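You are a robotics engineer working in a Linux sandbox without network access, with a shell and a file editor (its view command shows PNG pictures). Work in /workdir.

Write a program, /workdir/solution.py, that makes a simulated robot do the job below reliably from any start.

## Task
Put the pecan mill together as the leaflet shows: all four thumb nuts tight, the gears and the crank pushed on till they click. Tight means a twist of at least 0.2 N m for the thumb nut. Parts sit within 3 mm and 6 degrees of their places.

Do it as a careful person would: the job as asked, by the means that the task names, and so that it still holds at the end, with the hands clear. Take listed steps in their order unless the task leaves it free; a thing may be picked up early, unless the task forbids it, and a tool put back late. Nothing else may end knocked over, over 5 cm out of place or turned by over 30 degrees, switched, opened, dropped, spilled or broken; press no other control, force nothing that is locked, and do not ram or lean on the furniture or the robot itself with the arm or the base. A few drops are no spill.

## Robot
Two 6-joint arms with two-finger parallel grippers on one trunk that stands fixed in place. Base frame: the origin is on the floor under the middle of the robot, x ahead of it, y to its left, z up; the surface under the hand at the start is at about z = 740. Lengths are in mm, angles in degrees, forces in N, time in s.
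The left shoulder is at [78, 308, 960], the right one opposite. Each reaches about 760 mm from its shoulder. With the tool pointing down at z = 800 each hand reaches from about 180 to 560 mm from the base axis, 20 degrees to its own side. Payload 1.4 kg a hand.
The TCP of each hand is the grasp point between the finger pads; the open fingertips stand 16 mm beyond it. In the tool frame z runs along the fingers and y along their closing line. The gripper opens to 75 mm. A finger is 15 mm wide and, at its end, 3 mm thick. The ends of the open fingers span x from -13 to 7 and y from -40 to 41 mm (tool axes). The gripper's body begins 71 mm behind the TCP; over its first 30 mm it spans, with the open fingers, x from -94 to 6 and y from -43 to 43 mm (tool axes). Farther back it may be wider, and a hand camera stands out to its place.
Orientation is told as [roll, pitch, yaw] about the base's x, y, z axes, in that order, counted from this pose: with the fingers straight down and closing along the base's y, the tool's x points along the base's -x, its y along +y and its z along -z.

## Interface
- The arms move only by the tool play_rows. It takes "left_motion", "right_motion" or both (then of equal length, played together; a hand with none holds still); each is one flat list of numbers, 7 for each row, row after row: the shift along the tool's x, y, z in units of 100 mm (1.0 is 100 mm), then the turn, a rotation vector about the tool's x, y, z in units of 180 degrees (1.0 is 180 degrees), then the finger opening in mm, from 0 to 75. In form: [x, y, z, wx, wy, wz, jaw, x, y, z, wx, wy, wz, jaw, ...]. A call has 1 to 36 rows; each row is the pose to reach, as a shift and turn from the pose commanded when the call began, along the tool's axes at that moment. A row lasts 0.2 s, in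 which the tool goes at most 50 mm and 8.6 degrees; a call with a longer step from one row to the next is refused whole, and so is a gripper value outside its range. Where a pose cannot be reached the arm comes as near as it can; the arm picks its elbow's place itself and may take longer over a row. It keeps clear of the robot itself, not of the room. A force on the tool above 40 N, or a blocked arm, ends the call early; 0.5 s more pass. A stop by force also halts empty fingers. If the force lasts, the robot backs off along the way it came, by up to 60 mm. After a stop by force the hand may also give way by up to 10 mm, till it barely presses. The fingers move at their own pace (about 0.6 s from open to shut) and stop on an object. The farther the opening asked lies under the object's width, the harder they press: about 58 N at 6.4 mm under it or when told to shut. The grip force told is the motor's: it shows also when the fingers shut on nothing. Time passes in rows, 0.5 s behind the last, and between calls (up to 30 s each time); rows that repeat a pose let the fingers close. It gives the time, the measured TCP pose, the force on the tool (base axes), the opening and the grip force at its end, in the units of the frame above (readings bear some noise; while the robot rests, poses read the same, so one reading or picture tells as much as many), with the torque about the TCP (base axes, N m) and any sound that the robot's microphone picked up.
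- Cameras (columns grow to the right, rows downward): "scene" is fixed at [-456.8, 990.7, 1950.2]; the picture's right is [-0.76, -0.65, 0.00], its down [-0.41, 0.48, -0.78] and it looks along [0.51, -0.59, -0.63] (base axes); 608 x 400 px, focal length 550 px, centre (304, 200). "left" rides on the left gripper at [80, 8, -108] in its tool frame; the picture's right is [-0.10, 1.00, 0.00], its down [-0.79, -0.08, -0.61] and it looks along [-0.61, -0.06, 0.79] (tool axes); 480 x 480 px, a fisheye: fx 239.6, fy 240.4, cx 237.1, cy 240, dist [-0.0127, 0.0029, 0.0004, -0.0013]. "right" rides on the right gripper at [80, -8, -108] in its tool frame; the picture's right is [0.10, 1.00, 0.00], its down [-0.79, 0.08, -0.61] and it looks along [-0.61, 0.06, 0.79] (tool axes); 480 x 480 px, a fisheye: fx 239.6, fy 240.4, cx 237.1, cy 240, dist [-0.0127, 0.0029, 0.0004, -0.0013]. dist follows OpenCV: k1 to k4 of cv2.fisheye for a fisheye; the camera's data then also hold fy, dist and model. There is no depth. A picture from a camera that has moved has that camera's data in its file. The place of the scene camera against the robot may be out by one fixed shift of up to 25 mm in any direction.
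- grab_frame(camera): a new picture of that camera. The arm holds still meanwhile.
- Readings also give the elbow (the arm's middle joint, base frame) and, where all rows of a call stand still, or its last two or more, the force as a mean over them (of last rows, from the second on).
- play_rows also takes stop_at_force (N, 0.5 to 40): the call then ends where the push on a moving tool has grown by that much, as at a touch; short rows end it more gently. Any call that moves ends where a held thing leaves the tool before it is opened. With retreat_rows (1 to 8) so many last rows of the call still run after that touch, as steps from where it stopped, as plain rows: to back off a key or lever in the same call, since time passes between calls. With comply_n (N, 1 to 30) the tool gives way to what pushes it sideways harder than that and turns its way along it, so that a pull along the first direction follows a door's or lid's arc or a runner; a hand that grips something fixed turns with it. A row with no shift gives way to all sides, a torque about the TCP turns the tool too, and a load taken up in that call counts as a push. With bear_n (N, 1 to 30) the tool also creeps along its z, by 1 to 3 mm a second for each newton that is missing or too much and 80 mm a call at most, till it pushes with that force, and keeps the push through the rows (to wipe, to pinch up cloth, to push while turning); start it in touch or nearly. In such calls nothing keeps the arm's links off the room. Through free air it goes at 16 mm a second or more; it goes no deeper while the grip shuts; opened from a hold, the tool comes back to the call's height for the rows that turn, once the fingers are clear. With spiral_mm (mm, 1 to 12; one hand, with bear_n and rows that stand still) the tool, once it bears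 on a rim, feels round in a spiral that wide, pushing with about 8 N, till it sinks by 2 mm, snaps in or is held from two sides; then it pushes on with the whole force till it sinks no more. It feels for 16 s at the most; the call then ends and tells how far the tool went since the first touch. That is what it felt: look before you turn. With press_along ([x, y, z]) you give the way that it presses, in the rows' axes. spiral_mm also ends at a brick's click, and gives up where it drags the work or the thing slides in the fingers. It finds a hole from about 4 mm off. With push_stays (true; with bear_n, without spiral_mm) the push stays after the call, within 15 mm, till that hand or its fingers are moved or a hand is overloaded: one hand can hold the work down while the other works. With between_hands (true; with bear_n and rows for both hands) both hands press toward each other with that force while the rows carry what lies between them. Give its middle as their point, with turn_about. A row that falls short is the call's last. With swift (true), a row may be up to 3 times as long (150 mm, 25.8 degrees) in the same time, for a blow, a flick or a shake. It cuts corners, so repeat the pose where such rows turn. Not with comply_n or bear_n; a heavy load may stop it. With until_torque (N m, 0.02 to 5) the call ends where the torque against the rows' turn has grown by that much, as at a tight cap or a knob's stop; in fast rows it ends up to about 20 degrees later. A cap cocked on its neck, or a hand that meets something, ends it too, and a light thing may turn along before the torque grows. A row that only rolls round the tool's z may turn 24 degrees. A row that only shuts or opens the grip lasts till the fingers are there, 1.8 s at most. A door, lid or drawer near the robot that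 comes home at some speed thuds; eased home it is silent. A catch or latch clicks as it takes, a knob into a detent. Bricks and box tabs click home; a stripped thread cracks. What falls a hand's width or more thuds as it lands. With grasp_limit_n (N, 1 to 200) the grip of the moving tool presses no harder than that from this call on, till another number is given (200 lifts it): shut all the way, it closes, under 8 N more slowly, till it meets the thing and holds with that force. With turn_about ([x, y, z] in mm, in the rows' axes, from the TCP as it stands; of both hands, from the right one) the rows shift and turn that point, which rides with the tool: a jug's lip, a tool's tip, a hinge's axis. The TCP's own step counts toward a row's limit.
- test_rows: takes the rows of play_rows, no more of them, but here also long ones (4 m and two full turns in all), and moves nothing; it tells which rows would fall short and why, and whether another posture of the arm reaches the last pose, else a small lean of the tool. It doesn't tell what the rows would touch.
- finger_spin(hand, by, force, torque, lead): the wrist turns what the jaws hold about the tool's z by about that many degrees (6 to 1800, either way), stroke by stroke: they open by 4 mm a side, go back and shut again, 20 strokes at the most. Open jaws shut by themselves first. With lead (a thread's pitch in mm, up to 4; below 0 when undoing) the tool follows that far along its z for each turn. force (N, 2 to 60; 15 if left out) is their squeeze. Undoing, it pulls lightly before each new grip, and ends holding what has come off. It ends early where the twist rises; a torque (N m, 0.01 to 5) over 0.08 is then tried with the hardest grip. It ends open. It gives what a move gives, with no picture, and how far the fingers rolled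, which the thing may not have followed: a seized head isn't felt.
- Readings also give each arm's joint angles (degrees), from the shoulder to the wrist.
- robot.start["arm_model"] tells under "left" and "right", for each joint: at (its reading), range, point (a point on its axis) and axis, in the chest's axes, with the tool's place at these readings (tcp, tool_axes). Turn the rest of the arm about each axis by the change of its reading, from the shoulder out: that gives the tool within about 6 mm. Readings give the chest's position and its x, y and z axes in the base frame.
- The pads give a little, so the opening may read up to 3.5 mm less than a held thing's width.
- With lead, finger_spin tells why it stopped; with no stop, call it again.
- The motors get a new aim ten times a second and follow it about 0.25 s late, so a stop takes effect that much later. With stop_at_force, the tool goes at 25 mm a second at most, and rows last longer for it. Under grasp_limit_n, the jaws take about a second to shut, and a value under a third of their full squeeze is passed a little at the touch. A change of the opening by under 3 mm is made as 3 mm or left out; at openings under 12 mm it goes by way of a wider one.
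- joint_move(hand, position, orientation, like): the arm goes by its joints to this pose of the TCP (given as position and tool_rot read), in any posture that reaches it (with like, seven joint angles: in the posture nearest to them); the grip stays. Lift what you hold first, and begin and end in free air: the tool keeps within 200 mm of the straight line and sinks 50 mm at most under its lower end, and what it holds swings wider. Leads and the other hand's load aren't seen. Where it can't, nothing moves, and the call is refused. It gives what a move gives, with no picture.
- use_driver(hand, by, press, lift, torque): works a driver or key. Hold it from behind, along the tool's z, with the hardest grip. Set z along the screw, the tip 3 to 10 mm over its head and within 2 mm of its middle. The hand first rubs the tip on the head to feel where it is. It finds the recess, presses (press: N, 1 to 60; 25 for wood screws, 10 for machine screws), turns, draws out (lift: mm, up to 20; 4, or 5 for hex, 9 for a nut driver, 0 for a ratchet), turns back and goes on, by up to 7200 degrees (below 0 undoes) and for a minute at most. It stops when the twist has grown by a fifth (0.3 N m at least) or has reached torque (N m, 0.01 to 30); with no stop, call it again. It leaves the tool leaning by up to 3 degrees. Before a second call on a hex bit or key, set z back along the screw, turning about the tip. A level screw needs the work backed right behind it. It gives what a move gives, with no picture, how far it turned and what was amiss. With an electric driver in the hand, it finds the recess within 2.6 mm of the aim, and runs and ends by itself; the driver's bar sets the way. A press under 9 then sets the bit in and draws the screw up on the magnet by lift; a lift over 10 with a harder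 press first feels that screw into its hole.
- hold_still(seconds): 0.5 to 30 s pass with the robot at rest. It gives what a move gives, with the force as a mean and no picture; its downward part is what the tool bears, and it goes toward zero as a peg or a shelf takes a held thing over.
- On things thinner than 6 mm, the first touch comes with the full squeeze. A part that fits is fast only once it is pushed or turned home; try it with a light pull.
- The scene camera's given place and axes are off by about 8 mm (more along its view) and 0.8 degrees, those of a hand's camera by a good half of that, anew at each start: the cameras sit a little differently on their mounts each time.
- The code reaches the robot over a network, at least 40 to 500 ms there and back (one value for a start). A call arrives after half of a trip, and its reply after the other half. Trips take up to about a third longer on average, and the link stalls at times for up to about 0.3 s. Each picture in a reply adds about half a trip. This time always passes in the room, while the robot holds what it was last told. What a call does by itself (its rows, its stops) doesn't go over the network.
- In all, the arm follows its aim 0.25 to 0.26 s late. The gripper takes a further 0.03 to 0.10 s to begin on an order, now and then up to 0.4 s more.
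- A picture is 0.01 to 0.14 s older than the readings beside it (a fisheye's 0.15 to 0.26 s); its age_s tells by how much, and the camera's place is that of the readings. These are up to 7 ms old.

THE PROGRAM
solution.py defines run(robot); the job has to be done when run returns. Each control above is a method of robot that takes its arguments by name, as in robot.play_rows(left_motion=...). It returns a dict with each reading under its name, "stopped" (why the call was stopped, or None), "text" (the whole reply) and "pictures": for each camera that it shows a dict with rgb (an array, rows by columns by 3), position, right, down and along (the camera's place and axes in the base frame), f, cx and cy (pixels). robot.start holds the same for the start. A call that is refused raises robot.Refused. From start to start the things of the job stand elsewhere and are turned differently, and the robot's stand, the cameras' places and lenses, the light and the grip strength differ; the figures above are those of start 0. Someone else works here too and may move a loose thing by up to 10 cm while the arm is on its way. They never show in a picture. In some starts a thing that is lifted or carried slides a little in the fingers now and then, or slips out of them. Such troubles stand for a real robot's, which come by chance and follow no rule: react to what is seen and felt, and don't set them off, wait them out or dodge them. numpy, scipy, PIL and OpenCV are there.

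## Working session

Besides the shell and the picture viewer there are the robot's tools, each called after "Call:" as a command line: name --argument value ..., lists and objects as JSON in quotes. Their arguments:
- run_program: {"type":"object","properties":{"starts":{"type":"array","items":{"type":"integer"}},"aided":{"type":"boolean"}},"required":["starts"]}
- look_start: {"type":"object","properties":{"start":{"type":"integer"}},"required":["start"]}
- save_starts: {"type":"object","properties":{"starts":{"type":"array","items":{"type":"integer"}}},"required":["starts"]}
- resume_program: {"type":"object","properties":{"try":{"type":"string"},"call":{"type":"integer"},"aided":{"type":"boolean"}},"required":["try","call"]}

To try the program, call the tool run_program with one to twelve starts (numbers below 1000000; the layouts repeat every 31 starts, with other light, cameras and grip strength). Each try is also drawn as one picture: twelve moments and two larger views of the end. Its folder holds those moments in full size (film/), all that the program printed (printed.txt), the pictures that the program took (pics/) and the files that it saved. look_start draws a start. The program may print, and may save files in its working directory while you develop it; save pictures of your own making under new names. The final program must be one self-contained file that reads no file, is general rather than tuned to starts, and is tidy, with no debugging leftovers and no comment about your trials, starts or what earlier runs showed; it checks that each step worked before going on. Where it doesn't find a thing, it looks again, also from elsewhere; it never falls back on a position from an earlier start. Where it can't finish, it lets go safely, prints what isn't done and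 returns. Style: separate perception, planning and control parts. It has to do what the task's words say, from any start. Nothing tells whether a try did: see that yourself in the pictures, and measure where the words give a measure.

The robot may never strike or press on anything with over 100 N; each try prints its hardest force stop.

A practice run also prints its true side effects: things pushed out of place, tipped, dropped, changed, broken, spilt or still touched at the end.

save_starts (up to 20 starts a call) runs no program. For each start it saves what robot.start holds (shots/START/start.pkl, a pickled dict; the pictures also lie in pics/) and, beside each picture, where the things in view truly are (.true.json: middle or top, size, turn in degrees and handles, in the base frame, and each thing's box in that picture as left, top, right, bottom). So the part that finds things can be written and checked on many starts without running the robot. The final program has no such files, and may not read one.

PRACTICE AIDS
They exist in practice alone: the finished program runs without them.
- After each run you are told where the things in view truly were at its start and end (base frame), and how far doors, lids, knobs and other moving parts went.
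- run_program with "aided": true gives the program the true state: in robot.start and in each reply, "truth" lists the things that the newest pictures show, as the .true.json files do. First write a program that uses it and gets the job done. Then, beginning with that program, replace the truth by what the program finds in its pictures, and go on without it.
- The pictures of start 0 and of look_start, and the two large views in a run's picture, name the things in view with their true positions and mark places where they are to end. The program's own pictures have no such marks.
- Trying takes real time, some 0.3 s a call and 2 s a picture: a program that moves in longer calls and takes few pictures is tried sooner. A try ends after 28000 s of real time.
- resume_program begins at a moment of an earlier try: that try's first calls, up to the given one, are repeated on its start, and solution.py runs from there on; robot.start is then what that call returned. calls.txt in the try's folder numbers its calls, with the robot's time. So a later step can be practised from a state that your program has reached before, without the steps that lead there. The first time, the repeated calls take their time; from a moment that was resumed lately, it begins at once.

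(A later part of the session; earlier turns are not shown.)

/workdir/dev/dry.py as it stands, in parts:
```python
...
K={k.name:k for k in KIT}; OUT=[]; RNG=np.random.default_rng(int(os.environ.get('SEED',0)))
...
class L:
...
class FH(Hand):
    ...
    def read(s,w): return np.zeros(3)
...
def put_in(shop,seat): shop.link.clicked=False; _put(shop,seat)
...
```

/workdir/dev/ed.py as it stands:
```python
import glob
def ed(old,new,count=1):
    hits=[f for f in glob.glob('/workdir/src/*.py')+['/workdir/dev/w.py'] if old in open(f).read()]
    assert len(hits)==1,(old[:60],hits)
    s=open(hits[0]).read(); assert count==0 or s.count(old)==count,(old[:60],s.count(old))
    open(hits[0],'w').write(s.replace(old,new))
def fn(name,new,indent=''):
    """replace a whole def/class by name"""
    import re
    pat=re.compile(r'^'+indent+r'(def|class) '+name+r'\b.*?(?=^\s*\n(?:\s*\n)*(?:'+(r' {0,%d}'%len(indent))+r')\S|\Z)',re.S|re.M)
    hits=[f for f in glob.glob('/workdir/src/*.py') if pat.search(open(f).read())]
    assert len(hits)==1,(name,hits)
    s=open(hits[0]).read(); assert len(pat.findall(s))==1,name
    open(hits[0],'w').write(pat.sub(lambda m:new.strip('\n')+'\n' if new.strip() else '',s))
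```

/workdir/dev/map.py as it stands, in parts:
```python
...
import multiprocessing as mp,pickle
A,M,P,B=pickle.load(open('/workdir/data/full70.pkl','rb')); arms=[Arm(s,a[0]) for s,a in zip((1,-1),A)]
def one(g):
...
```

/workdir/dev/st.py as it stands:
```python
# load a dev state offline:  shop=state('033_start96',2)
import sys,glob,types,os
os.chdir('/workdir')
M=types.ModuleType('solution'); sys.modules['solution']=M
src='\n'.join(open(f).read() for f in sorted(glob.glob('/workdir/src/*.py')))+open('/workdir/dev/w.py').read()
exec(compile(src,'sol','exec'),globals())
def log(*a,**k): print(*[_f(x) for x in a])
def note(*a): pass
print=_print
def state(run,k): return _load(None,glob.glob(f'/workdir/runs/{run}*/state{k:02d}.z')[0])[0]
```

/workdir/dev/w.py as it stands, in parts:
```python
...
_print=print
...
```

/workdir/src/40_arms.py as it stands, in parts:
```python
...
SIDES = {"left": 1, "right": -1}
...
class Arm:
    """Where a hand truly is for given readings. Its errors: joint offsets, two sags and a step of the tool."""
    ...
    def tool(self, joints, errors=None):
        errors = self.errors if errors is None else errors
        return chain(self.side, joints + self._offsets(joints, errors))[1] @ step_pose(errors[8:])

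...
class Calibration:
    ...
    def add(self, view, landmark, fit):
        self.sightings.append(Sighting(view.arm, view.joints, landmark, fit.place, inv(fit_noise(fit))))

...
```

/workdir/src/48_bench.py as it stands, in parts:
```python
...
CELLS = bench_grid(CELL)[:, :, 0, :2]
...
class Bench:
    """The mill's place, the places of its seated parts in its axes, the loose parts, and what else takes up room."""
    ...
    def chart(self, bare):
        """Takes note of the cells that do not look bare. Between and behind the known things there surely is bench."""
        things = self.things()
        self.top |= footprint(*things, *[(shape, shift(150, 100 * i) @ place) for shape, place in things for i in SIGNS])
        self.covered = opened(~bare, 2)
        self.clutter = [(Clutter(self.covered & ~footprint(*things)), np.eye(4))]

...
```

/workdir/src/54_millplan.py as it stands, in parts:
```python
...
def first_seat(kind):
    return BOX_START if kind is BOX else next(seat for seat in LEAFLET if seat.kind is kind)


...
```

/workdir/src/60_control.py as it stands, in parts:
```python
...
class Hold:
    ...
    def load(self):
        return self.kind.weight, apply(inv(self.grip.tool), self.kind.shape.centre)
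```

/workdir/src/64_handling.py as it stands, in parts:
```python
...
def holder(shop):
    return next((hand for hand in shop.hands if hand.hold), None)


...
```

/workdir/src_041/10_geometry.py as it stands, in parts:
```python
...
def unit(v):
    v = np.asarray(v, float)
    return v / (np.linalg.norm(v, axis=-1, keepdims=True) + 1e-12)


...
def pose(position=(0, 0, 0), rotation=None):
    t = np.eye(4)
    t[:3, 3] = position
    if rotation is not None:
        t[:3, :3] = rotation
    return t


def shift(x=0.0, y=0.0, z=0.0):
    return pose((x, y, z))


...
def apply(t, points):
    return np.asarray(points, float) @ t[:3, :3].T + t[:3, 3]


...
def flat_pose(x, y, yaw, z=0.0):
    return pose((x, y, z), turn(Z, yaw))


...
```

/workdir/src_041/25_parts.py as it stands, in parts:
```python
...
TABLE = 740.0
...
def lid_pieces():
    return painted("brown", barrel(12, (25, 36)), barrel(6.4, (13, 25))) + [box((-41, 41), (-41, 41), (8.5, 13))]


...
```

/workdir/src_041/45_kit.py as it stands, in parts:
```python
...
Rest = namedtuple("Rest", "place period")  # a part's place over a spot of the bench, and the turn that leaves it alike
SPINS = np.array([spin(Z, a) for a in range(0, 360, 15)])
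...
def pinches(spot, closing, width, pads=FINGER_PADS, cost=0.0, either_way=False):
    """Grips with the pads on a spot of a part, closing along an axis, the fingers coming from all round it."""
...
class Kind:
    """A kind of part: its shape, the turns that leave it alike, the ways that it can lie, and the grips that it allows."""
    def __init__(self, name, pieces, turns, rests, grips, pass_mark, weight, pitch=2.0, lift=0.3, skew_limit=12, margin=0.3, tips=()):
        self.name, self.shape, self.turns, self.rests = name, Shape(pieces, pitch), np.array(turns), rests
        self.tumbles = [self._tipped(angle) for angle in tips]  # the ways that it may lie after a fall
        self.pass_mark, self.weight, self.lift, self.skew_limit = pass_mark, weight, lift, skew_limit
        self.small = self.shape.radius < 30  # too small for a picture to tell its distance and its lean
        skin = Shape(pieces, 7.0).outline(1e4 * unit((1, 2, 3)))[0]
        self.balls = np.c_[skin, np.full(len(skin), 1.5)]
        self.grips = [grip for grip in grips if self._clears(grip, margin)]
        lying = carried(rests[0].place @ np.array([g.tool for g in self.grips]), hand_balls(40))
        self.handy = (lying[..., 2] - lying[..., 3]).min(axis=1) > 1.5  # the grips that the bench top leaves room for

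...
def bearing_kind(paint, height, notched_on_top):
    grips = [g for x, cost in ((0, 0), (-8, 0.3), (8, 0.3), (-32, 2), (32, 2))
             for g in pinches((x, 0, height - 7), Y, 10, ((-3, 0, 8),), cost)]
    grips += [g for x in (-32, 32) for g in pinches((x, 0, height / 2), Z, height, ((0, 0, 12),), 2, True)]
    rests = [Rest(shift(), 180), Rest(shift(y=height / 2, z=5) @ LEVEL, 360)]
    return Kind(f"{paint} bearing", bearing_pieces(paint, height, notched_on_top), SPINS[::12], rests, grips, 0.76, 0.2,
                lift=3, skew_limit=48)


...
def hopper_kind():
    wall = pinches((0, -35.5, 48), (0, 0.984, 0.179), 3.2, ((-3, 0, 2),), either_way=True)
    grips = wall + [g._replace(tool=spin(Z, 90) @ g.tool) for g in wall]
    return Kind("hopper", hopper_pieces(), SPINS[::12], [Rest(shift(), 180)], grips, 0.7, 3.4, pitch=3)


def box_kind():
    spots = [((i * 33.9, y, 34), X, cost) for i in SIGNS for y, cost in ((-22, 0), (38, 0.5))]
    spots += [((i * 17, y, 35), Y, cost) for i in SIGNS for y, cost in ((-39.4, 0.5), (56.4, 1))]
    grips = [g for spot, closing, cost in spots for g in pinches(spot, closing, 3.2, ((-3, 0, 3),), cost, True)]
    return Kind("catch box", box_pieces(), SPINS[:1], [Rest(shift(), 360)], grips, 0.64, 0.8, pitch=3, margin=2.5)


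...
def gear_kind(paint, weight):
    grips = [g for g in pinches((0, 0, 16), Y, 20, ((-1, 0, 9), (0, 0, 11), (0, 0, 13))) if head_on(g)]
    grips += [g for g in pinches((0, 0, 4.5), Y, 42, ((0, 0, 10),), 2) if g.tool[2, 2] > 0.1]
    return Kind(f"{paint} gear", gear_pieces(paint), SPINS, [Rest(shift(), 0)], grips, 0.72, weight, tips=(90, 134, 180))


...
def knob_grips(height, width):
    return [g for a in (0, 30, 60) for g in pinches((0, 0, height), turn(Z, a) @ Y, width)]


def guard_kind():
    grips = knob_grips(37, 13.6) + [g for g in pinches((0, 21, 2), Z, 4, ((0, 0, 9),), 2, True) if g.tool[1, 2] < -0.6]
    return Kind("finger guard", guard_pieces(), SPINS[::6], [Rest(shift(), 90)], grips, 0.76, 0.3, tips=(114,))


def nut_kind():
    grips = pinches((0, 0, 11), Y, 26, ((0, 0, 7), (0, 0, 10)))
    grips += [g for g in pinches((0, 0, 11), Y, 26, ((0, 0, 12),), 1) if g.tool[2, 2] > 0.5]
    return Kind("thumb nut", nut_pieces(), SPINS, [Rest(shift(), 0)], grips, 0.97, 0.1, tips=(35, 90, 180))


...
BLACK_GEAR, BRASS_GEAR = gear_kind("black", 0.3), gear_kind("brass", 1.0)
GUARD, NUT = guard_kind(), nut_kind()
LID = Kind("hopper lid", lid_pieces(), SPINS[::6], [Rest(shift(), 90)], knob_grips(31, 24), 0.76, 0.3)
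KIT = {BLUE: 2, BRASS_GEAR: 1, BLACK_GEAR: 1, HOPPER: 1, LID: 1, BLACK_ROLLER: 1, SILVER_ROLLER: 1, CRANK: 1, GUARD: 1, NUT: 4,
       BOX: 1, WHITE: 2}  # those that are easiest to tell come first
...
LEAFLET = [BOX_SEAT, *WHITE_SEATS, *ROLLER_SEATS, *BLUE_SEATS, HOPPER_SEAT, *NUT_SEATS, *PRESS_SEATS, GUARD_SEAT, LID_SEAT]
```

```bash
cd /workdir; cat > /tmp/e8.py <<'E'
exec(open('/workdir/dev/ed.py').read())
fn('_tipped','''
    def _tipped(self, down):
        place = pose(rotation=Rotation.align_vectors([-Z, X], [down, np.cross(down, (1, 2, 3))], (1e6, 1))[0].as_matrix())
        place = place @ shift(*-self.shape.centre)
        return Rest(shift(z=-apply(place, self.shape.corners)[:, 2].min()) @ place, 360 if any(down[:2]) else self.rests[0].period)
''','    ')
ed('''[self._tipped(angle) for angle in tips]  # the ways that it may lie after a fall''','''[self._tipped(unit(down)) for down in tips]  # the ways that it may lie after a fall''')
ed('''                lift=3, skew_limit=48)''','''                lift=3, skew_limit=48, tips=(Z, X))''')
ed('''grips, 0.7, 3.4, pitch=3)''','''grips, 0.7, 3.4, pitch=3,
                tips=(Z, (0, -4, 1), (-17, 0, 15)))''')
ed('''grips, 0.64, 0.8, pitch=3, margin=2.5)''','''grips, 0.64, 0.8, pitch=3, margin=2.5,
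                tips=(Z, X, -X, Y))''')
ed('''tips=(90, 134, 180))''','''tips=(Y, (0, 18, 17), Z))''')
ed('''tips=(114,))''','''tips=((0, 9, 4),))''')
ed('''tips=(35, 90, 180))''','''tips=((0, 7, -10), Y, Z))''')
ed('''LID = Kind("hopper lid", lid_pieces(), SPINS[::6], [Rest(shift(), 90)], knob_grips(31, 24), 0.76, 0.3)
''','')
ed('''GUARD, NUT = guard_kind(), nut_kind()''','''GUARD, LID, NUT = guard_kind(), lid_kind(), nut_kind()''')
ed('''def nut_kind():''','''def lid_kind():
    grips = knob_grips(31, 24) + [g for g in pinches((0, 34, 10.7), Z, 4.5, ((0, 0, 9),), 2, True) if g.tool[1, 2] < -0.6]
    return Kind("hopper lid", lid_pieces(), SPINS[::6], [Rest(shift(), 90)], grips, 0.76, 0.3, tips=((0, 31, 39), Z))


def nut_kind():''')
E
python3 /tmp/e8.py; cat > dev/tumb.py <<'E'
__name__='x'; exec(open('/workdir/dev/dry.py').read())
def case(a):
    name,t,pos,yaw=a; kind=K[name]
    A,M,P,B=pickle.load(open('/workdir/data/full70.pkl','rb')); arms=[Arm(s,a[0]) for s,a in zip((1,-1),A)]
    b=Bench(flat_pose(405,-100,-15,TABLE)); seat=first_seat(kind)
    for s in (LEAFLET[:LEAFLET.index(seat)] if seat in LEAFLET else []): b.seated[s]=s.place
    b.add(kind,flat_pose(*pos,yaw,TABLE)@kind.tumbles[t].place); b.top|=(CELLS[...,0]>280)&(abs(CELLS[...,1])<560); b.chart(np.ones(CELLS.shape[:2],bool)); OUT.clear(); PEND.clear()
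    s=object.__new__(Shop); s.link=L(); s.hands=[FH(nm,a) for nm,a in zip(SIDES,arms)]; s.arms=arms; s.bench=b; s.chance=np.random.default_rng(0)
    s.calibration=types.SimpleNamespace(doubt=lambda v,p:0); s.lacking=lambda:({} if b.loose or holder(s) else {kind:1}); t0=time.process_time()
    try: put_in(s,seat); r='ok'
    except Trouble as e: r='FAIL '+str(e)[:14]
    return name,t,r+':'+''.join(o[0] for o in OUT),round(time.process_time()-t0)
import multiprocessing as mp
names=sys.argv[1:]
C=[(k.name,t,pos,yaw) for k in KIT if any(n in k.name for n in names) for t in range(len(k.tumbles)) for pos,yaw in (((420,200),0),((540,120),100),((380,-350),200),((560,-330),300))]
with mp.Pool(int(os.environ.get('J',2))) as p: R=p.map(case,C,1)
for i in range(0,len(R),4): _print(R[i][0],R[i][1],-K[R[i][0]].tumbles[R[i][1]].place[2,:3].round(1),[r[2:] for r in R[i:i+4]])
E
sleep 240; cat /tmp/dry.out | tail -n +20
```

```text
83  take 19 meet 3 drag 1 rake 0 t28 []
85  take 21 meet 1 drag 1 rake 0 t31 []
84  take 20 meet 5 drag 1 rake 2 t61 ['LACK thumb nut']
86  take 21 meet 3 drag 1 rake 0 t30 []
87  take 19 meet 4 drag 1 rake 0 t31 []
88  take 24 meet 3 drag 1 rake 0 t36 []
89  take 21 meet 0 drag 1 rake 0 t25 []
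90  take 24 meet 0 drag 1 rake 0 t26 []
91  take 21 meet 3 drag 1 rake 0 t35 []
92  take 21 meet 3 drag 1 rake 0 t34 []
93  take 20 meet 2 drag 1 rake 0 t27 []
94  take 25 meet 3 drag 1 rake 0 t33 []
```

```bash
cd /workdir; OMP_NUM_THREADS=1 timeout 560 python3 dev/tumb.py bearing hopper box
```

```text
Traceback (most recent call last):
  File "/workdir/dev/tumb.py", line 16, in <module>
    with mp.Pool(int(os.environ.get('J',2))) as p: R=p.map(case,C,1)
                                                     ~~~~~^^^^^^^^^^
_pickle.PicklingError: Can't pickle <function case at 0x7f465d2937e0>: import of module 'x' failed
```

```bash
cd /workdir && ls && ls src dev && wc -l src/* && cat mk.sh && cat dev/tumb.py
```

```text
__pycache__
data
dev
loc.py
mk.sh
mont.py
pics
runs
shots
solution.py
src
src_038
src_040
src_041
start0
tab.py
tab2.py
v
dev:
a1.py
a2.py
a3.py
a4.py
a5.py
aside.py
b1.py
base.py
br.py
cam.py
d1.py
dat.py
drops.py
dry.py
e1.py
e10.py
e11.py
e12.py
e13.py
e14.py
e15.py
e2.py
e3.py
e4.py
e5.py
e6.py
e7.py
e8.py
e9.py
ed.py
f1.py
f2.pkl
f2.py
fa.py
fa2.py
g1.py
g2.py
g3.py
g4.py
g5.py
g6.py
g7.py
held1.py
held2.py
held3.py
held4.py
heldlib.py
heldref0.pkl
heldref1.pkl
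heldset.pkl
heldset.py
heldtrue.pkl
hf4.6.pkl
hf5.0.pkl
hf5.3.pkl
hf5.6.pkl
hf6.0.pkl
hf6.4.pkl
i1.py
i2.py
inv.py
inv2.py
k1.py
k2.pkl
k2.py
k3.py
lib.py
m1.pkl
m1.py
m2.pkl
m2.py
m3.py
map.py
mouth.py
names.py
off.py
p1.py
p2.pkl
p2.py
p3.py
p4.py
pa.py
pb.py
pc.py
pd.py
pick.py
pics.py
probe.py
probe2.py
q.py
r1.py
raw.py
showp.py
side.py
st.py
stable.py
t1.py
t2.py
t3.py
t4.py
t5.py
t6.py
t7.py
t8.py
tl.sh
tumb.py
w.py
x.py
y.py
z.py

src:
00_head.py
10_geometry.py
20_shapes.py
25_parts.py
30_vision.py
40_arms.py
42_bench.py
43_finder.py
44_sights.py
45_kit.py
48_bench.py
50_planning.py
52_transfer.py
54_millplan.py
60_control.py
62_shop.py
64_handling.py
66_fitting.py
70_job.py
    14 src/00_head.py
    88 src/10_geometry.py
   117 src/20_shapes.py
   107 src/25_parts.py
   230 src/30_vision.py
   198 src/40_arms.py
    71 src/42_bench.py
   207 src/43_finder.py
   100 src/44_sights.py
   191 src/45_kit.py
   102 src/48_bench.py
   151 src/50_planning.py
   344 src/52_transfer.py
   138 src/54_millplan.py
   259 src/60_control.py
   181 src/62_shop.py
   273 src/64_handling.py
   434 src/66_fitting.py
    84 src/70_job.py
  3289 total
#!/bin/bash
# usage: mk.sh            -> final solution.py (debug lines stripped)
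#        mk.sh w 'stmt'   -> dev build with dev/w.py and extra statements
cd /workdir
if [ $# = 0 ]; then (for f in src/*.py; do grep -v '  #D$' $f; echo; echo; done) | python3 -c "import sys;print(sys.stdin.read().rstrip())" > solution.py
else (for f in src/*.py; do cat $f; echo; echo; done; cat dev/$1.py; echo "$2") > solution.py; fi
python3 -m py_compile solution.py
__name__='x'; exec(open('/workdir/dev/dry.py').read())
def case(a):
    name,t,pos,yaw=a; kind=K[name]
    A,M,P,B=pickle.load(open('/workdir/data/full70.pkl','rb')); arms=[Arm(s,a[0]) for s,a in zip((1,-1),A)]
    b=Bench(flat_pose(405,-100,-15,TABLE)); seat=first_seat(kind)
    for s in (LEAFLET[:LEAFLET.index(seat)] if seat in LEAFLET else []): b.seated[s]=s.place
    b.add(kind,flat_pose(*pos,yaw,TABLE)@kind.tumbles[t].place); b.top|=(CELLS[...,0]>280)&(abs(CELLS[...,1])<560); b.chart(np.ones(CELLS.shape[:2],bool)); OUT.clear(); PEND.clear()
    s=object.__new__(Shop); s.link=L(); s.hands=[FH(nm,a) for nm,a in zip(SIDES,arms)]; s.arms=arms; s.bench=b; s.chance=np.random.default_rng(0)
    s.calibration=types.SimpleNamespace(doubt=lambda v,p:0); s.lacking=lambda:({} if b.loose or holder(s) else {kind:1}); t0=time.process_time()
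    try: put_in(s,seat); r='ok'
    except Trouble as e: r='FAIL '+str(e)[:14]
    return name,t,r+':'+''.join(o[0] for o in OUT),round(time.process_time()-t0)
import multiprocessing as mp
names=sys.argv[1:]
C=[(k.name,t,pos,yaw) for k in KIT if any(n in k.name for n in names) for t in range(len(k.tumbles)) for pos,yaw in (((420,200),0),((540,120),100),((380,-350),200),((560,-330),300))]
with mp.Pool(int(os.environ.get('J',2))) as p: R=p.map(case,C,1)
for i in range(0,len(R),4): _print(R[i][0],R[i][1],-K[R[i][0]].tumbles[R[i][1]].place[2,:3].round(1),[r[2:] for r in R[i:i+4]])
```

```bash
cd /workdir && cat src/45_kit.py src/48_bench.py
```

```text
# ---------------------------------------------------------------- planning: how parts are held and where they go

Grip = namedtuple("Grip", "tool width cost")
Rest = namedtuple("Rest", "place period")  # a part's place over a spot of the bench, and the turn that leaves it alike
SPINS = np.array([spin(Z, a) for a in range(0, 360, 15)])
FINGER_PADS = ((-3, 0, 0), (-1, 0, 8))


def carried(poses, balls):
    """The balls at each of the poses."""
    centres = balls[:, :3] @ poses[..., :3, :3].swapaxes(-1, -2) + poses[..., None, :3, 3]
    return np.concatenate([centres, np.broadcast_to(balls[:, 3:], centres.shape[:-1] + (1,))], axis=-1)


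def pinches(spot, closing, width, pads=FINGER_PADS, cost=0.0, either_way=False):
    """Grips with the pads on a spot of a part, closing along an axis, the fingers coming from all round it."""
    y = unit(closing)
    x = unit(np.cross(y, Z if abs(y[2]) < 0.9 else X))
    base = pose(spot, np.c_[x, y, np.cross(x, y)])
    return [Grip(base @ spin(Z, flip) @ spin(Y, angle) @ shift(*np.negative(pad)), width, cost + pad[2] / 16)
            for flip in ((0, 180) if either_way else (0,)) for angle in range(0, 360, 10) for pad in pads]


class Kind:
    """A kind of part: its shape, the turns that leave it alike, the ways that it can lie, and the grips that it allows."""

    def __init__(self, name, pieces, turns, rests, grips, pass_mark, weight, pitch=2.0, lift=0.3, skew_limit=12, margin=0.3, tips=()):
        self.name, self.shape, self.turns, self.rests = name, Shape(pieces, pitch), np.array(turns), rests
        self.tumbles = [self._tipped(unit(down)) for down in tips]  # the ways that it may lie after a fall
        self.pass_mark, self.weight, self.lift, self.skew_limit = pass_mark, weight, lift, skew_limit
        self.small = self.shape.radius < 30  # too small for a picture to tell its distance and its lean
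        skin = Shape(pieces, 7.0).outline(1e4 * unit((1, 2, 3)))[0]
        self.balls = np.c_[skin, np.full(len(skin), 1.5)]
        self.grips = [grip for grip in grips if self._clears(grip, margin)]
        lying = carried(rests[0].place @ np.array([g.tool for g in self.grips]), hand_balls(40))
        self.handy = (lying[..., 2] - lying[..., 3]).min(axis=1) > 1.5  # the grips that the bench top leaves room for

    def _tipped(self, down):
        place = pose(rotation=Rotation.align_vectors([-Z, X], [down, np.cross(down, (1, 2, 3))], (1e6, 1))[0].as_matrix())
        place = place @ shift(*-self.shape.centre)
        return Rest(shift(z=-apply(place, self.shape.corners)[:, 2].min()) @ place, 360 if any(down[:2]) else self.rests[0].period)

    def _clears(self, grip, margin):
        """True if the open fingers come to a grip without touching the part."""
        ways = (carried(grip.tool @ shift(z=-back), hand_balls(grip.width + 6)) for back in (0, 7, 14, 21, 28, 36))
        return all(np.min(self.shape.depth(balls[:, :3]) - balls[:, 3]) > margin for balls in ways)


@lru_cache(maxsize=None)
def hand_balls(jaw):
    """Balls (x, y, z, radius; tool axes) that fill the fingers, the gripper's body and its camera."""
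    balls = []
    sections = np.array(FINGER[::-1])
    for z in (14, 11, 7, 3, -1, -5, -10, -15, -21, -28, -36, -46, -58):
        back, front, thick = [np.interp(z, sections[:, 0], sections[:, k]) for k in (1, 2, 3)]
        for x in np.linspace(back + thick / 2, front - thick / 2, 5):
            balls += [(x, side * (jaw + thick) / 2, z, thick / 2) for side in SIGNS]
    balls += [(x, y, -82, 17) for x in (-82, -56, -30, -5) for y in (-32, -11, 11, 32)]
    balls += [(-44, 0, z, 38) for z in (-110, -135, -166)] + [(x, 0, -110, 13) for x in (5, 20, 35, 50, 65)]
    return np.array(balls + [(80, y, -108, 22) for y in (-8, 8)])


def bearing_kind(paint, height, notched_on_top):
    grips = [g for x, cost in ((0, 0), (-8, 0.3), (8, 0.3), (-32, 2), (32, 2))
             for g in pinches((x, 0, height - 7), Y, 10, ((-3, 0, 8),), cost)]
    grips += [g for x in (-32, 32) for g in pinches((x, 0, height / 2), Z, height, ((0, 0, 12),), 2, True)]
    rests = [Rest(shift(), 180), Rest(shift(y=height / 2, z=5) @ LEVEL, 360)]
    return Kind(f"{paint} bearing", bearing_pieces(paint, height, notched_on_top), SPINS[::12], rests, grips, 0.76, 0.2,
                lift=3, skew_limit=48, tips=(Z, X))


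def roller_kind(name, paint, crank_end):
    ends = [Grip(pose((dx, 0, 23.5), np.diag([-1, 1, -1])) @ spin(Z, flip), 65, 0) for flip in (0, 180) for dx in (-3, 0, 3)]
    return Kind(name, roller_pieces(paint, crank_end), [spin(Y, a) for a in range(0, 360, 6)],
                [Rest(shift(z=z), 360) for z in (29, 18)], ends + pinches((0, 0, 0), X, 36, ((-3, 0, 2),), 1), 0.63, 3.0, lift=4)


def hopper_kind():
    wall = pinches((0, -35.5, 48), (0, 0.984, 0.179), 3.2, ((-3, 0, 2),), either_way=True)
    grips = wall + [g._replace(tool=spin(Z, 90) @ g.tool) for g in wall]
    return Kind("hopper", hopper_pieces(), SPINS[::12], [Rest(shift(), 180)], grips, 0.7, 3.4, pitch=3,
                tips=(Z, (0, -4, 1), (-17, 0, 15)))


def box_kind():
    spots = [((i * 33.9, y, 34), X, cost) for i in SIGNS for y, cost in ((-22, 0), (38, 0.5))]
    spots += [((i * 17, y, 35), Y, cost) for i in SIGNS for y, cost in ((-39.4, 0.5), (56.4, 1))]
    grips = [g for spot, closing, cost in spots for g in pinches(spot, closing, 3.2, ((-3, 0, 3),), cost, True)]
    return Kind("catch box", box_pieces(), SPINS[:1], [Rest(shift(), 360)], grips, 0.64, 0.8, pitch=3, margin=2.5,
                tips=(Z, X, -X, Y))


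def pushed_box_kind():
    """The catch box with, for grips, the poses in which open fingers touch its front on both sides of the knob, or shut ones the knob."""
    both = [(g, -41, 47) for a in (-25, 0, 25) for g in pinches((0, 0, 18), turn(Y, a) @ X, 36, ((0, 0, 15),), abs(a) / 80, True)]
    shut = [(g, -58.3, 31) for a in range(0, 180, 30) for g in pinches((0, 0, 19), turn(Y, a) @ X, -4, ((0, 0, 15),), 1.2, True)]
    shut += [(g._replace(tool=spin(X, a) @ g.tool), -58.3, 31) for a in (20, 30)
             for g in pinches((0, 0, 19), Y, -4, ((0, 0, 15),), 1.2, True) if g.tool[2, 2] < -0.7]
    pushes = []
    for grip, front, height in both + shut:
        if grip.tool[1, 2] > 0.3 and grip.tool[2, 2] < 0:
            balls = carried(grip.tool, hand_balls(grip.width + 6))
            reach = (balls[:, 1] + balls[:, 3])[balls[:, 2] < height].max()
            pushes.append(Grip(shift(y=front - 0.5 - reach) @ grip.tool, grip.width, grip.cost - 15 / 16))
    return Kind("catch box", box_pieces(), SPINS[:1], [Rest(shift(), 360)], pushes, 0.64, 0.0, pitch=3)


def head_on(grip, degrees=31):
    """True for a grip on a hub that can push hard along the hub's axis."""
    return grip.tool[2, 2] < -np.cos(np.radians(degrees)) and np.hypot(*grip.tool[:2, 3]) < 12


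def gear_kind(paint, weight):
    grips = [g for g in pinches((0, 0, 16), Y, 20, ((-1, 0, 9), (0, 0, 11), (0, 0, 13))) if head_on(g)]
    grips += [g for g in pinches((0, 0, 4.5), Y, 42, ((0, 0, 10),), 2) if g.tool[2, 2] > 0.1]
    return Kind(f"{paint} gear", gear_pieces(paint), SPINS, [Rest(shift(), 0)], grips, 0.72, weight, tips=(Y, (0, 18, 17), Z))


def crank_kind():
    rests = [Rest(shift(y=30, z=12.3) @ spin(X, 2.8) @ spin(Y, 85 * i) @ shift(z=-20), 360) for i in SIGNS] + [Rest(shift(y=30), 360)]
    grips = [g._replace(cost=g.cost + 2 + 2 * g.tool[2, 2]) for a in range(0, 180, 45) for z in (13, 15)
             for g in pinches((0, 0, z), turn(Z, a) @ Y, 21, ((0, 0, 10),), (z - 13) / 4, True) if head_on(g, 95)]
    grips += pinches((0, -31, 2.5), Z, 4, ((0, 0, 10),), 1, True)
    return Kind("crank", crank_pieces(), SPINS[:1], rests, grips, 0.76, 0.8, margin=1.5)


def frame_kind():
    webs = [g for i in SIGNS for y in (-20, -10, 0, 10, 20) for z in (112, 124, 137)
            for g in pinches((47 * i, y, z), X, 6, ((-3, 0, 0),), (abs(y) + z - 112) / 40, True)]
    walls = [g for x, y in STUDS for z in (115, 135) for g in pinches((x, y, z), Y, 18, ((-3, 0, 0),), 1.5, True)]
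    return Kind("mill frame", frame_pieces(), SPINS[:1], [Rest(shift(), 360)], webs + walls, 0.5, 25.0, pitch=4)


def knob_grips(height, width):
    return [g for a in (0, 30, 60) for g in pinches((0, 0, height), turn(Z, a) @ Y, width)]


def guard_kind():
    grips = knob_grips(37, 13.6) + [g for g in pinches((0, 21, 2), Z, 4, ((0, 0, 9),), 2, True) if g.tool[1, 2] < -0.6]
    return Kind("finger guard", guard_pieces(), SPINS[::6], [Rest(shift(), 90)], grips, 0.76, 0.3, tips=((0, 9, 4),))


def lid_kind():
    grips = knob_grips(31, 24) + [g for g in pinches((0, 34, 10.7), Z, 4.5, ((0, 0, 9),), 2, True) if g.tool[1, 2] < -0.6]
    return Kind("hopper lid", lid_pieces(), SPINS[::6], [Rest(shift(), 90)], grips, 0.76, 0.3, tips=((0, 31, 39), Z))


def nut_kind():
    grips = pinches((0, 0, 11), Y, 26, ((0, 0, 7), (0, 0, 10)))
    grips += [g for g in pinches((0, 0, 11), Y, 26, ((0, 0, 12),), 1) if g.tool[2, 2] > 0.5]
    return Kind("thumb nut", nut_pieces(), SPINS, [Rest(shift(), 0)], grips, 0.97, 0.1, tips=((0, 7, -10), Y, Z))


MILL, BOX, HOPPER, CRANK = frame_kind(), box_kind(), hopper_kind(), crank_kind()
WHITE, BLUE = bearing_kind("white", 25, True), bearing_kind("blue", 34.5, False)
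BLACK_ROLLER, SILVER_ROLLER = roller_kind("black roller", "black", False), roller_kind("silver roller", "silver", True)
ROLLERS = BLACK_ROLLER, SILVER_ROLLER
BLACK_GEAR, BRASS_GEAR = gear_kind("black", 0.3), gear_kind("brass", 1.0)
GUARD, LID, NUT = guard_kind(), lid_kind(), nut_kind()
KIT = {BLUE: 2, BRASS_GEAR: 1, BLACK_GEAR: 1, HOPPER: 1, LID: 1, BLACK_ROLLER: 1, SILVER_ROLLER: 1, CRANK: 1, GUARD: 1, NUT: 4,
       BOX: 1, WHITE: 2}  # those that are easiest to tell come first
PLAY = {BOX: 8.0, WHITE: 7.0, BLUE: 7.0, HOPPER: 6.0, NUT: 4.5, BLACK_GEAR: 9.0, BRASS_GEAR: 9.0, CRANK: 9.0}  # mm short, yet in


class Seat:
    """A part's place in the mill's axes, the way that it comes from (up to where it is free), how far short of its
    place it stops before it is screwed or pressed home, the grips that serve, and by how much it must come from above."""

    def __init__(self, kind, place, lead, short=0.0, serves=lambda grip: True, rise=0.0):
        self.kind, self.place, self.out, self.lead = kind, place, unit(lead), np.linalg.norm(lead) - short
        self.hover = (self.lead + 12) * self.out + rise * Z  # where the hand takes aim
        self.serves, self.serving = serves, np.array([serves(grip) for grip in kind.grips])
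        self.play = PLAY.get(kind, 3.5)
        self.twist = 9.0 if kind in (BLACK_GEAR, BRASS_GEAR) else 1.5  # degrees, to and fro, where it catches
        self.stops = shift(*short * self.out) @ place @ (SPINS if kind is CRANK else kind.turns)


BOX_START = Seat(BOX, shift(0, -66, 7.5), -52 * Y, rise=16)
BOX_SEAT = Seat(BOX, shift(0, -22.3, 8), -47 * Y)
BOX_PUSH = Seat(pushed_box_kind(), BOX_SEAT.place, -52 * Y)
WHITE_SEATS = [Seat(WHITE, shift(0, y, SILL), 68 * Z) for y in (SLOT_Y, -SLOT_Y)]
ROLLER_SEATS = [Seat(kind, shift(x, 0, AXLE_Z), 45 * Z) for kind, x in zip(ROLLERS, (-AXLE_X, AXLE_X))]
BLUE_SEATS = [Seat(BLUE, shift(0, y, AXLE_Z), 43 * Z) for y in (SLOT_Y, -SLOT_Y)]
HOPPER_SEAT = Seat(HOPPER, shift(z=TOP), 28 * Z)
NUT_SEATS = [Seat(NUT, shift(x, y, TOP + PLATE + 1), 24 * Z, 7) for x, y in STUDS]
PRESS_SEATS = [Seat(BLACK_GEAR, shift(-AXLE_X, -55, AXLE_Z) @ LEVEL, -26 * Y, 3, head_on),
               Seat(BRASS_GEAR, shift(AXLE_X, -55, AXLE_Z) @ LEVEL, -43 * Y, 3, head_on),
               Seat(CRANK, shift(AXLE_X, -75, AXLE_Z) @ LEVEL, -24 * Y, 3, lambda grip: head_on(grip, 75))]
GUARD_SEAT = Seat(GUARD, shift(z=157), 61 * Z)
LID_SEAT = Seat(LID, shift(z=202), 20 * Z)
LEAFLET = [BOX_SEAT, *WHITE_SEATS, *ROLLER_SEATS, *BLUE_SEATS, HOPPER_SEAT, *NUT_SEATS, *PRESS_SEATS, GUARD_SEAT, LID_SEAT]
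# ---------------------------------------------------------------- planning: what is known of the bench

CELLS = bench_grid(CELL)[:, :, 0, :2]


def cell_of(points):
    index = np.round((points[..., :2] - CELLS[0, 0]) / CELL).astype(int)
    return tuple(np.clip(index[..., k], 0, CELLS.shape[k] - 1) for k in (0, 1))


def footprint(*things):
    """The cells within the convex outline of shapes at their places."""
    rows, columns = cell_of(np.vstack([apply(place, shape.corners) for shape, place in things]))
    return cv2.fillConvexPoly(np.zeros(CELLS.shape[:2], np.uint8), cv2.convexHull(np.int32(np.c_[columns, rows])), 1) > 0


def opened(cells, size):
    return cv2.morphologyEx(np.uint8(cells), cv2.MORPH_OPEN, np.ones((size, size))) > 0


class Clutter:
    """Whatever else stands on the bench, as an obstacle. Wide things are taken to rise away from the robot."""

    def __init__(self, covered):
        height = np.float32(opened(covered, 9))[::2, ::2]
        for row in range(1, len(height)):
            height[row] *= min(1, row) * np.minimum(height[row - 1] + 4 * CELL, 270)
        levels = np.arange(1, 330, 2 * CELL)
        self.distance = np.float16(2 * CELL * distance_transform_edt(height[..., None] < levels) - CELL)
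        self.corners = np.array([[*CELLS[0, 0], TABLE], [*CELLS[-1, -1], TABLE + 270]])

    def depth(self, points):
        rows, columns = cell_of(points)
        levels = np.clip(np.round((points[:, 2] - TABLE) / (2 * CELL)).astype(int), 0, self.distance.shape[2] - 1)
        return self.distance[rows // 2, columns // 2, levels]


def grounded(kind, place):
    """A measured place of a part, raised if it has the part sunk in the bench."""
    return shift(z=max(0.0, TABLE - apply(place, kind.shape.corners)[:, 2].min())) @ place


class Part:
    def __init__(self, kind, place, tried=()):
        self.kind, self.place = kind, grounded(kind, place)
        self.tried = tried  # tool poses at which a part of its kind has not been taken well
        self.put_back = 0  # how often it has been laid down again for want of a sure hold

    @property
    def doubt(self):
        return bench_doubt(self.place, 6, self.kind.lift, 4)


class Bench:
    """The mill's place, the places of its seated parts in its axes, the loose parts, and what else takes up room."""

    def __init__(self, mill):
        self.mill, self.seated, self.turned, self.loose, self.cradles = mill, {}, {}, [], []
        self.fixed, self.shunned = [], []  # parts that cannot be moved aside, and places of the mill that have not served
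        self.spurned, self.handled = [], set()  # arms and grips that have not served, and kinds that may have fallen
        self.tried = defaultdict(list)
        self.covered, self.top, self.clutter = np.zeros(CELLS.shape[:2], bool), np.zeros(CELLS.shape[:2], bool), []

    def add(self, kind, place):
        self.loose.append(Part(kind, place, self.tried[kind]))
        if kind in ROLLERS and place[2, 3] > TABLE + 23.5:
            self.cradles.append((CRADLE, flat_pose(*place[:2, 3], heading(place[:3, 1]) - 90, place[2, 3])))
            self.match_rollers()

    def match_rollers(self):
        """Rollers that share a cradle point the same way, which the silver one's long shaft shows best."""
        pair = [part for kind in ROLLERS for part in self.loose if part.kind is kind and part.place[2, 3] > TABLE + 23.5]
        if len(pair) == 2 and pair[0].place[:3, 1] @ pair[1].place[:3, 1] < -0.9:
            pair[0].place = pair[0].place @ spin(Z, 180)

    def lacking(self, *held):
        """How many parts of each kind are not accounted for."""
        known = [thing.kind for thing in [*self.loose, *self.seated, *held]]
        return {kind: count - known.count(kind) for kind, count in KIT.items() if count > known.count(kind)}

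    def things(self, *without):
        """Shapes with their places, but for some loose parts or seats."""
        return ([(FRAME, self.mill)] + self.cradles
                + [(seat.kind.shape, self.mill @ place) for seat, place in self.seated.items() if seat not in without]
                + [(part.kind.shape, part.place) for part in self.loose if part not in without])

    def obstacles(self, *without):
        return [(ROBOT, np.eye(4))] + self.things(*without)

    def chart(self, bare):
        """Takes note of the cells that do not look bare. Between and behind the known things there surely is bench."""
        things = self.things()
        self.top |= footprint(*things, *[(shape, shift(150, 100 * i) @ place) for shape, place in things for i in SIGNS])
        self.covered = opened(~bare, 2)
        self.clutter = [(Clutter(self.covered & ~footprint(*things)), np.eye(4))]

    def room(self, without=(), kept_free=False):
        """For each cell the distance to the nearest thing; the bench is taken to end just beyond its sure part."""
        taken = self.covered | kept_free | (distance_transform_edt(~self.top) > 12 / CELL)
        for thing in self.things(*without):
            taken |= footprint(thing)
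        return CELL * distance_transform_edt(~taken)
```

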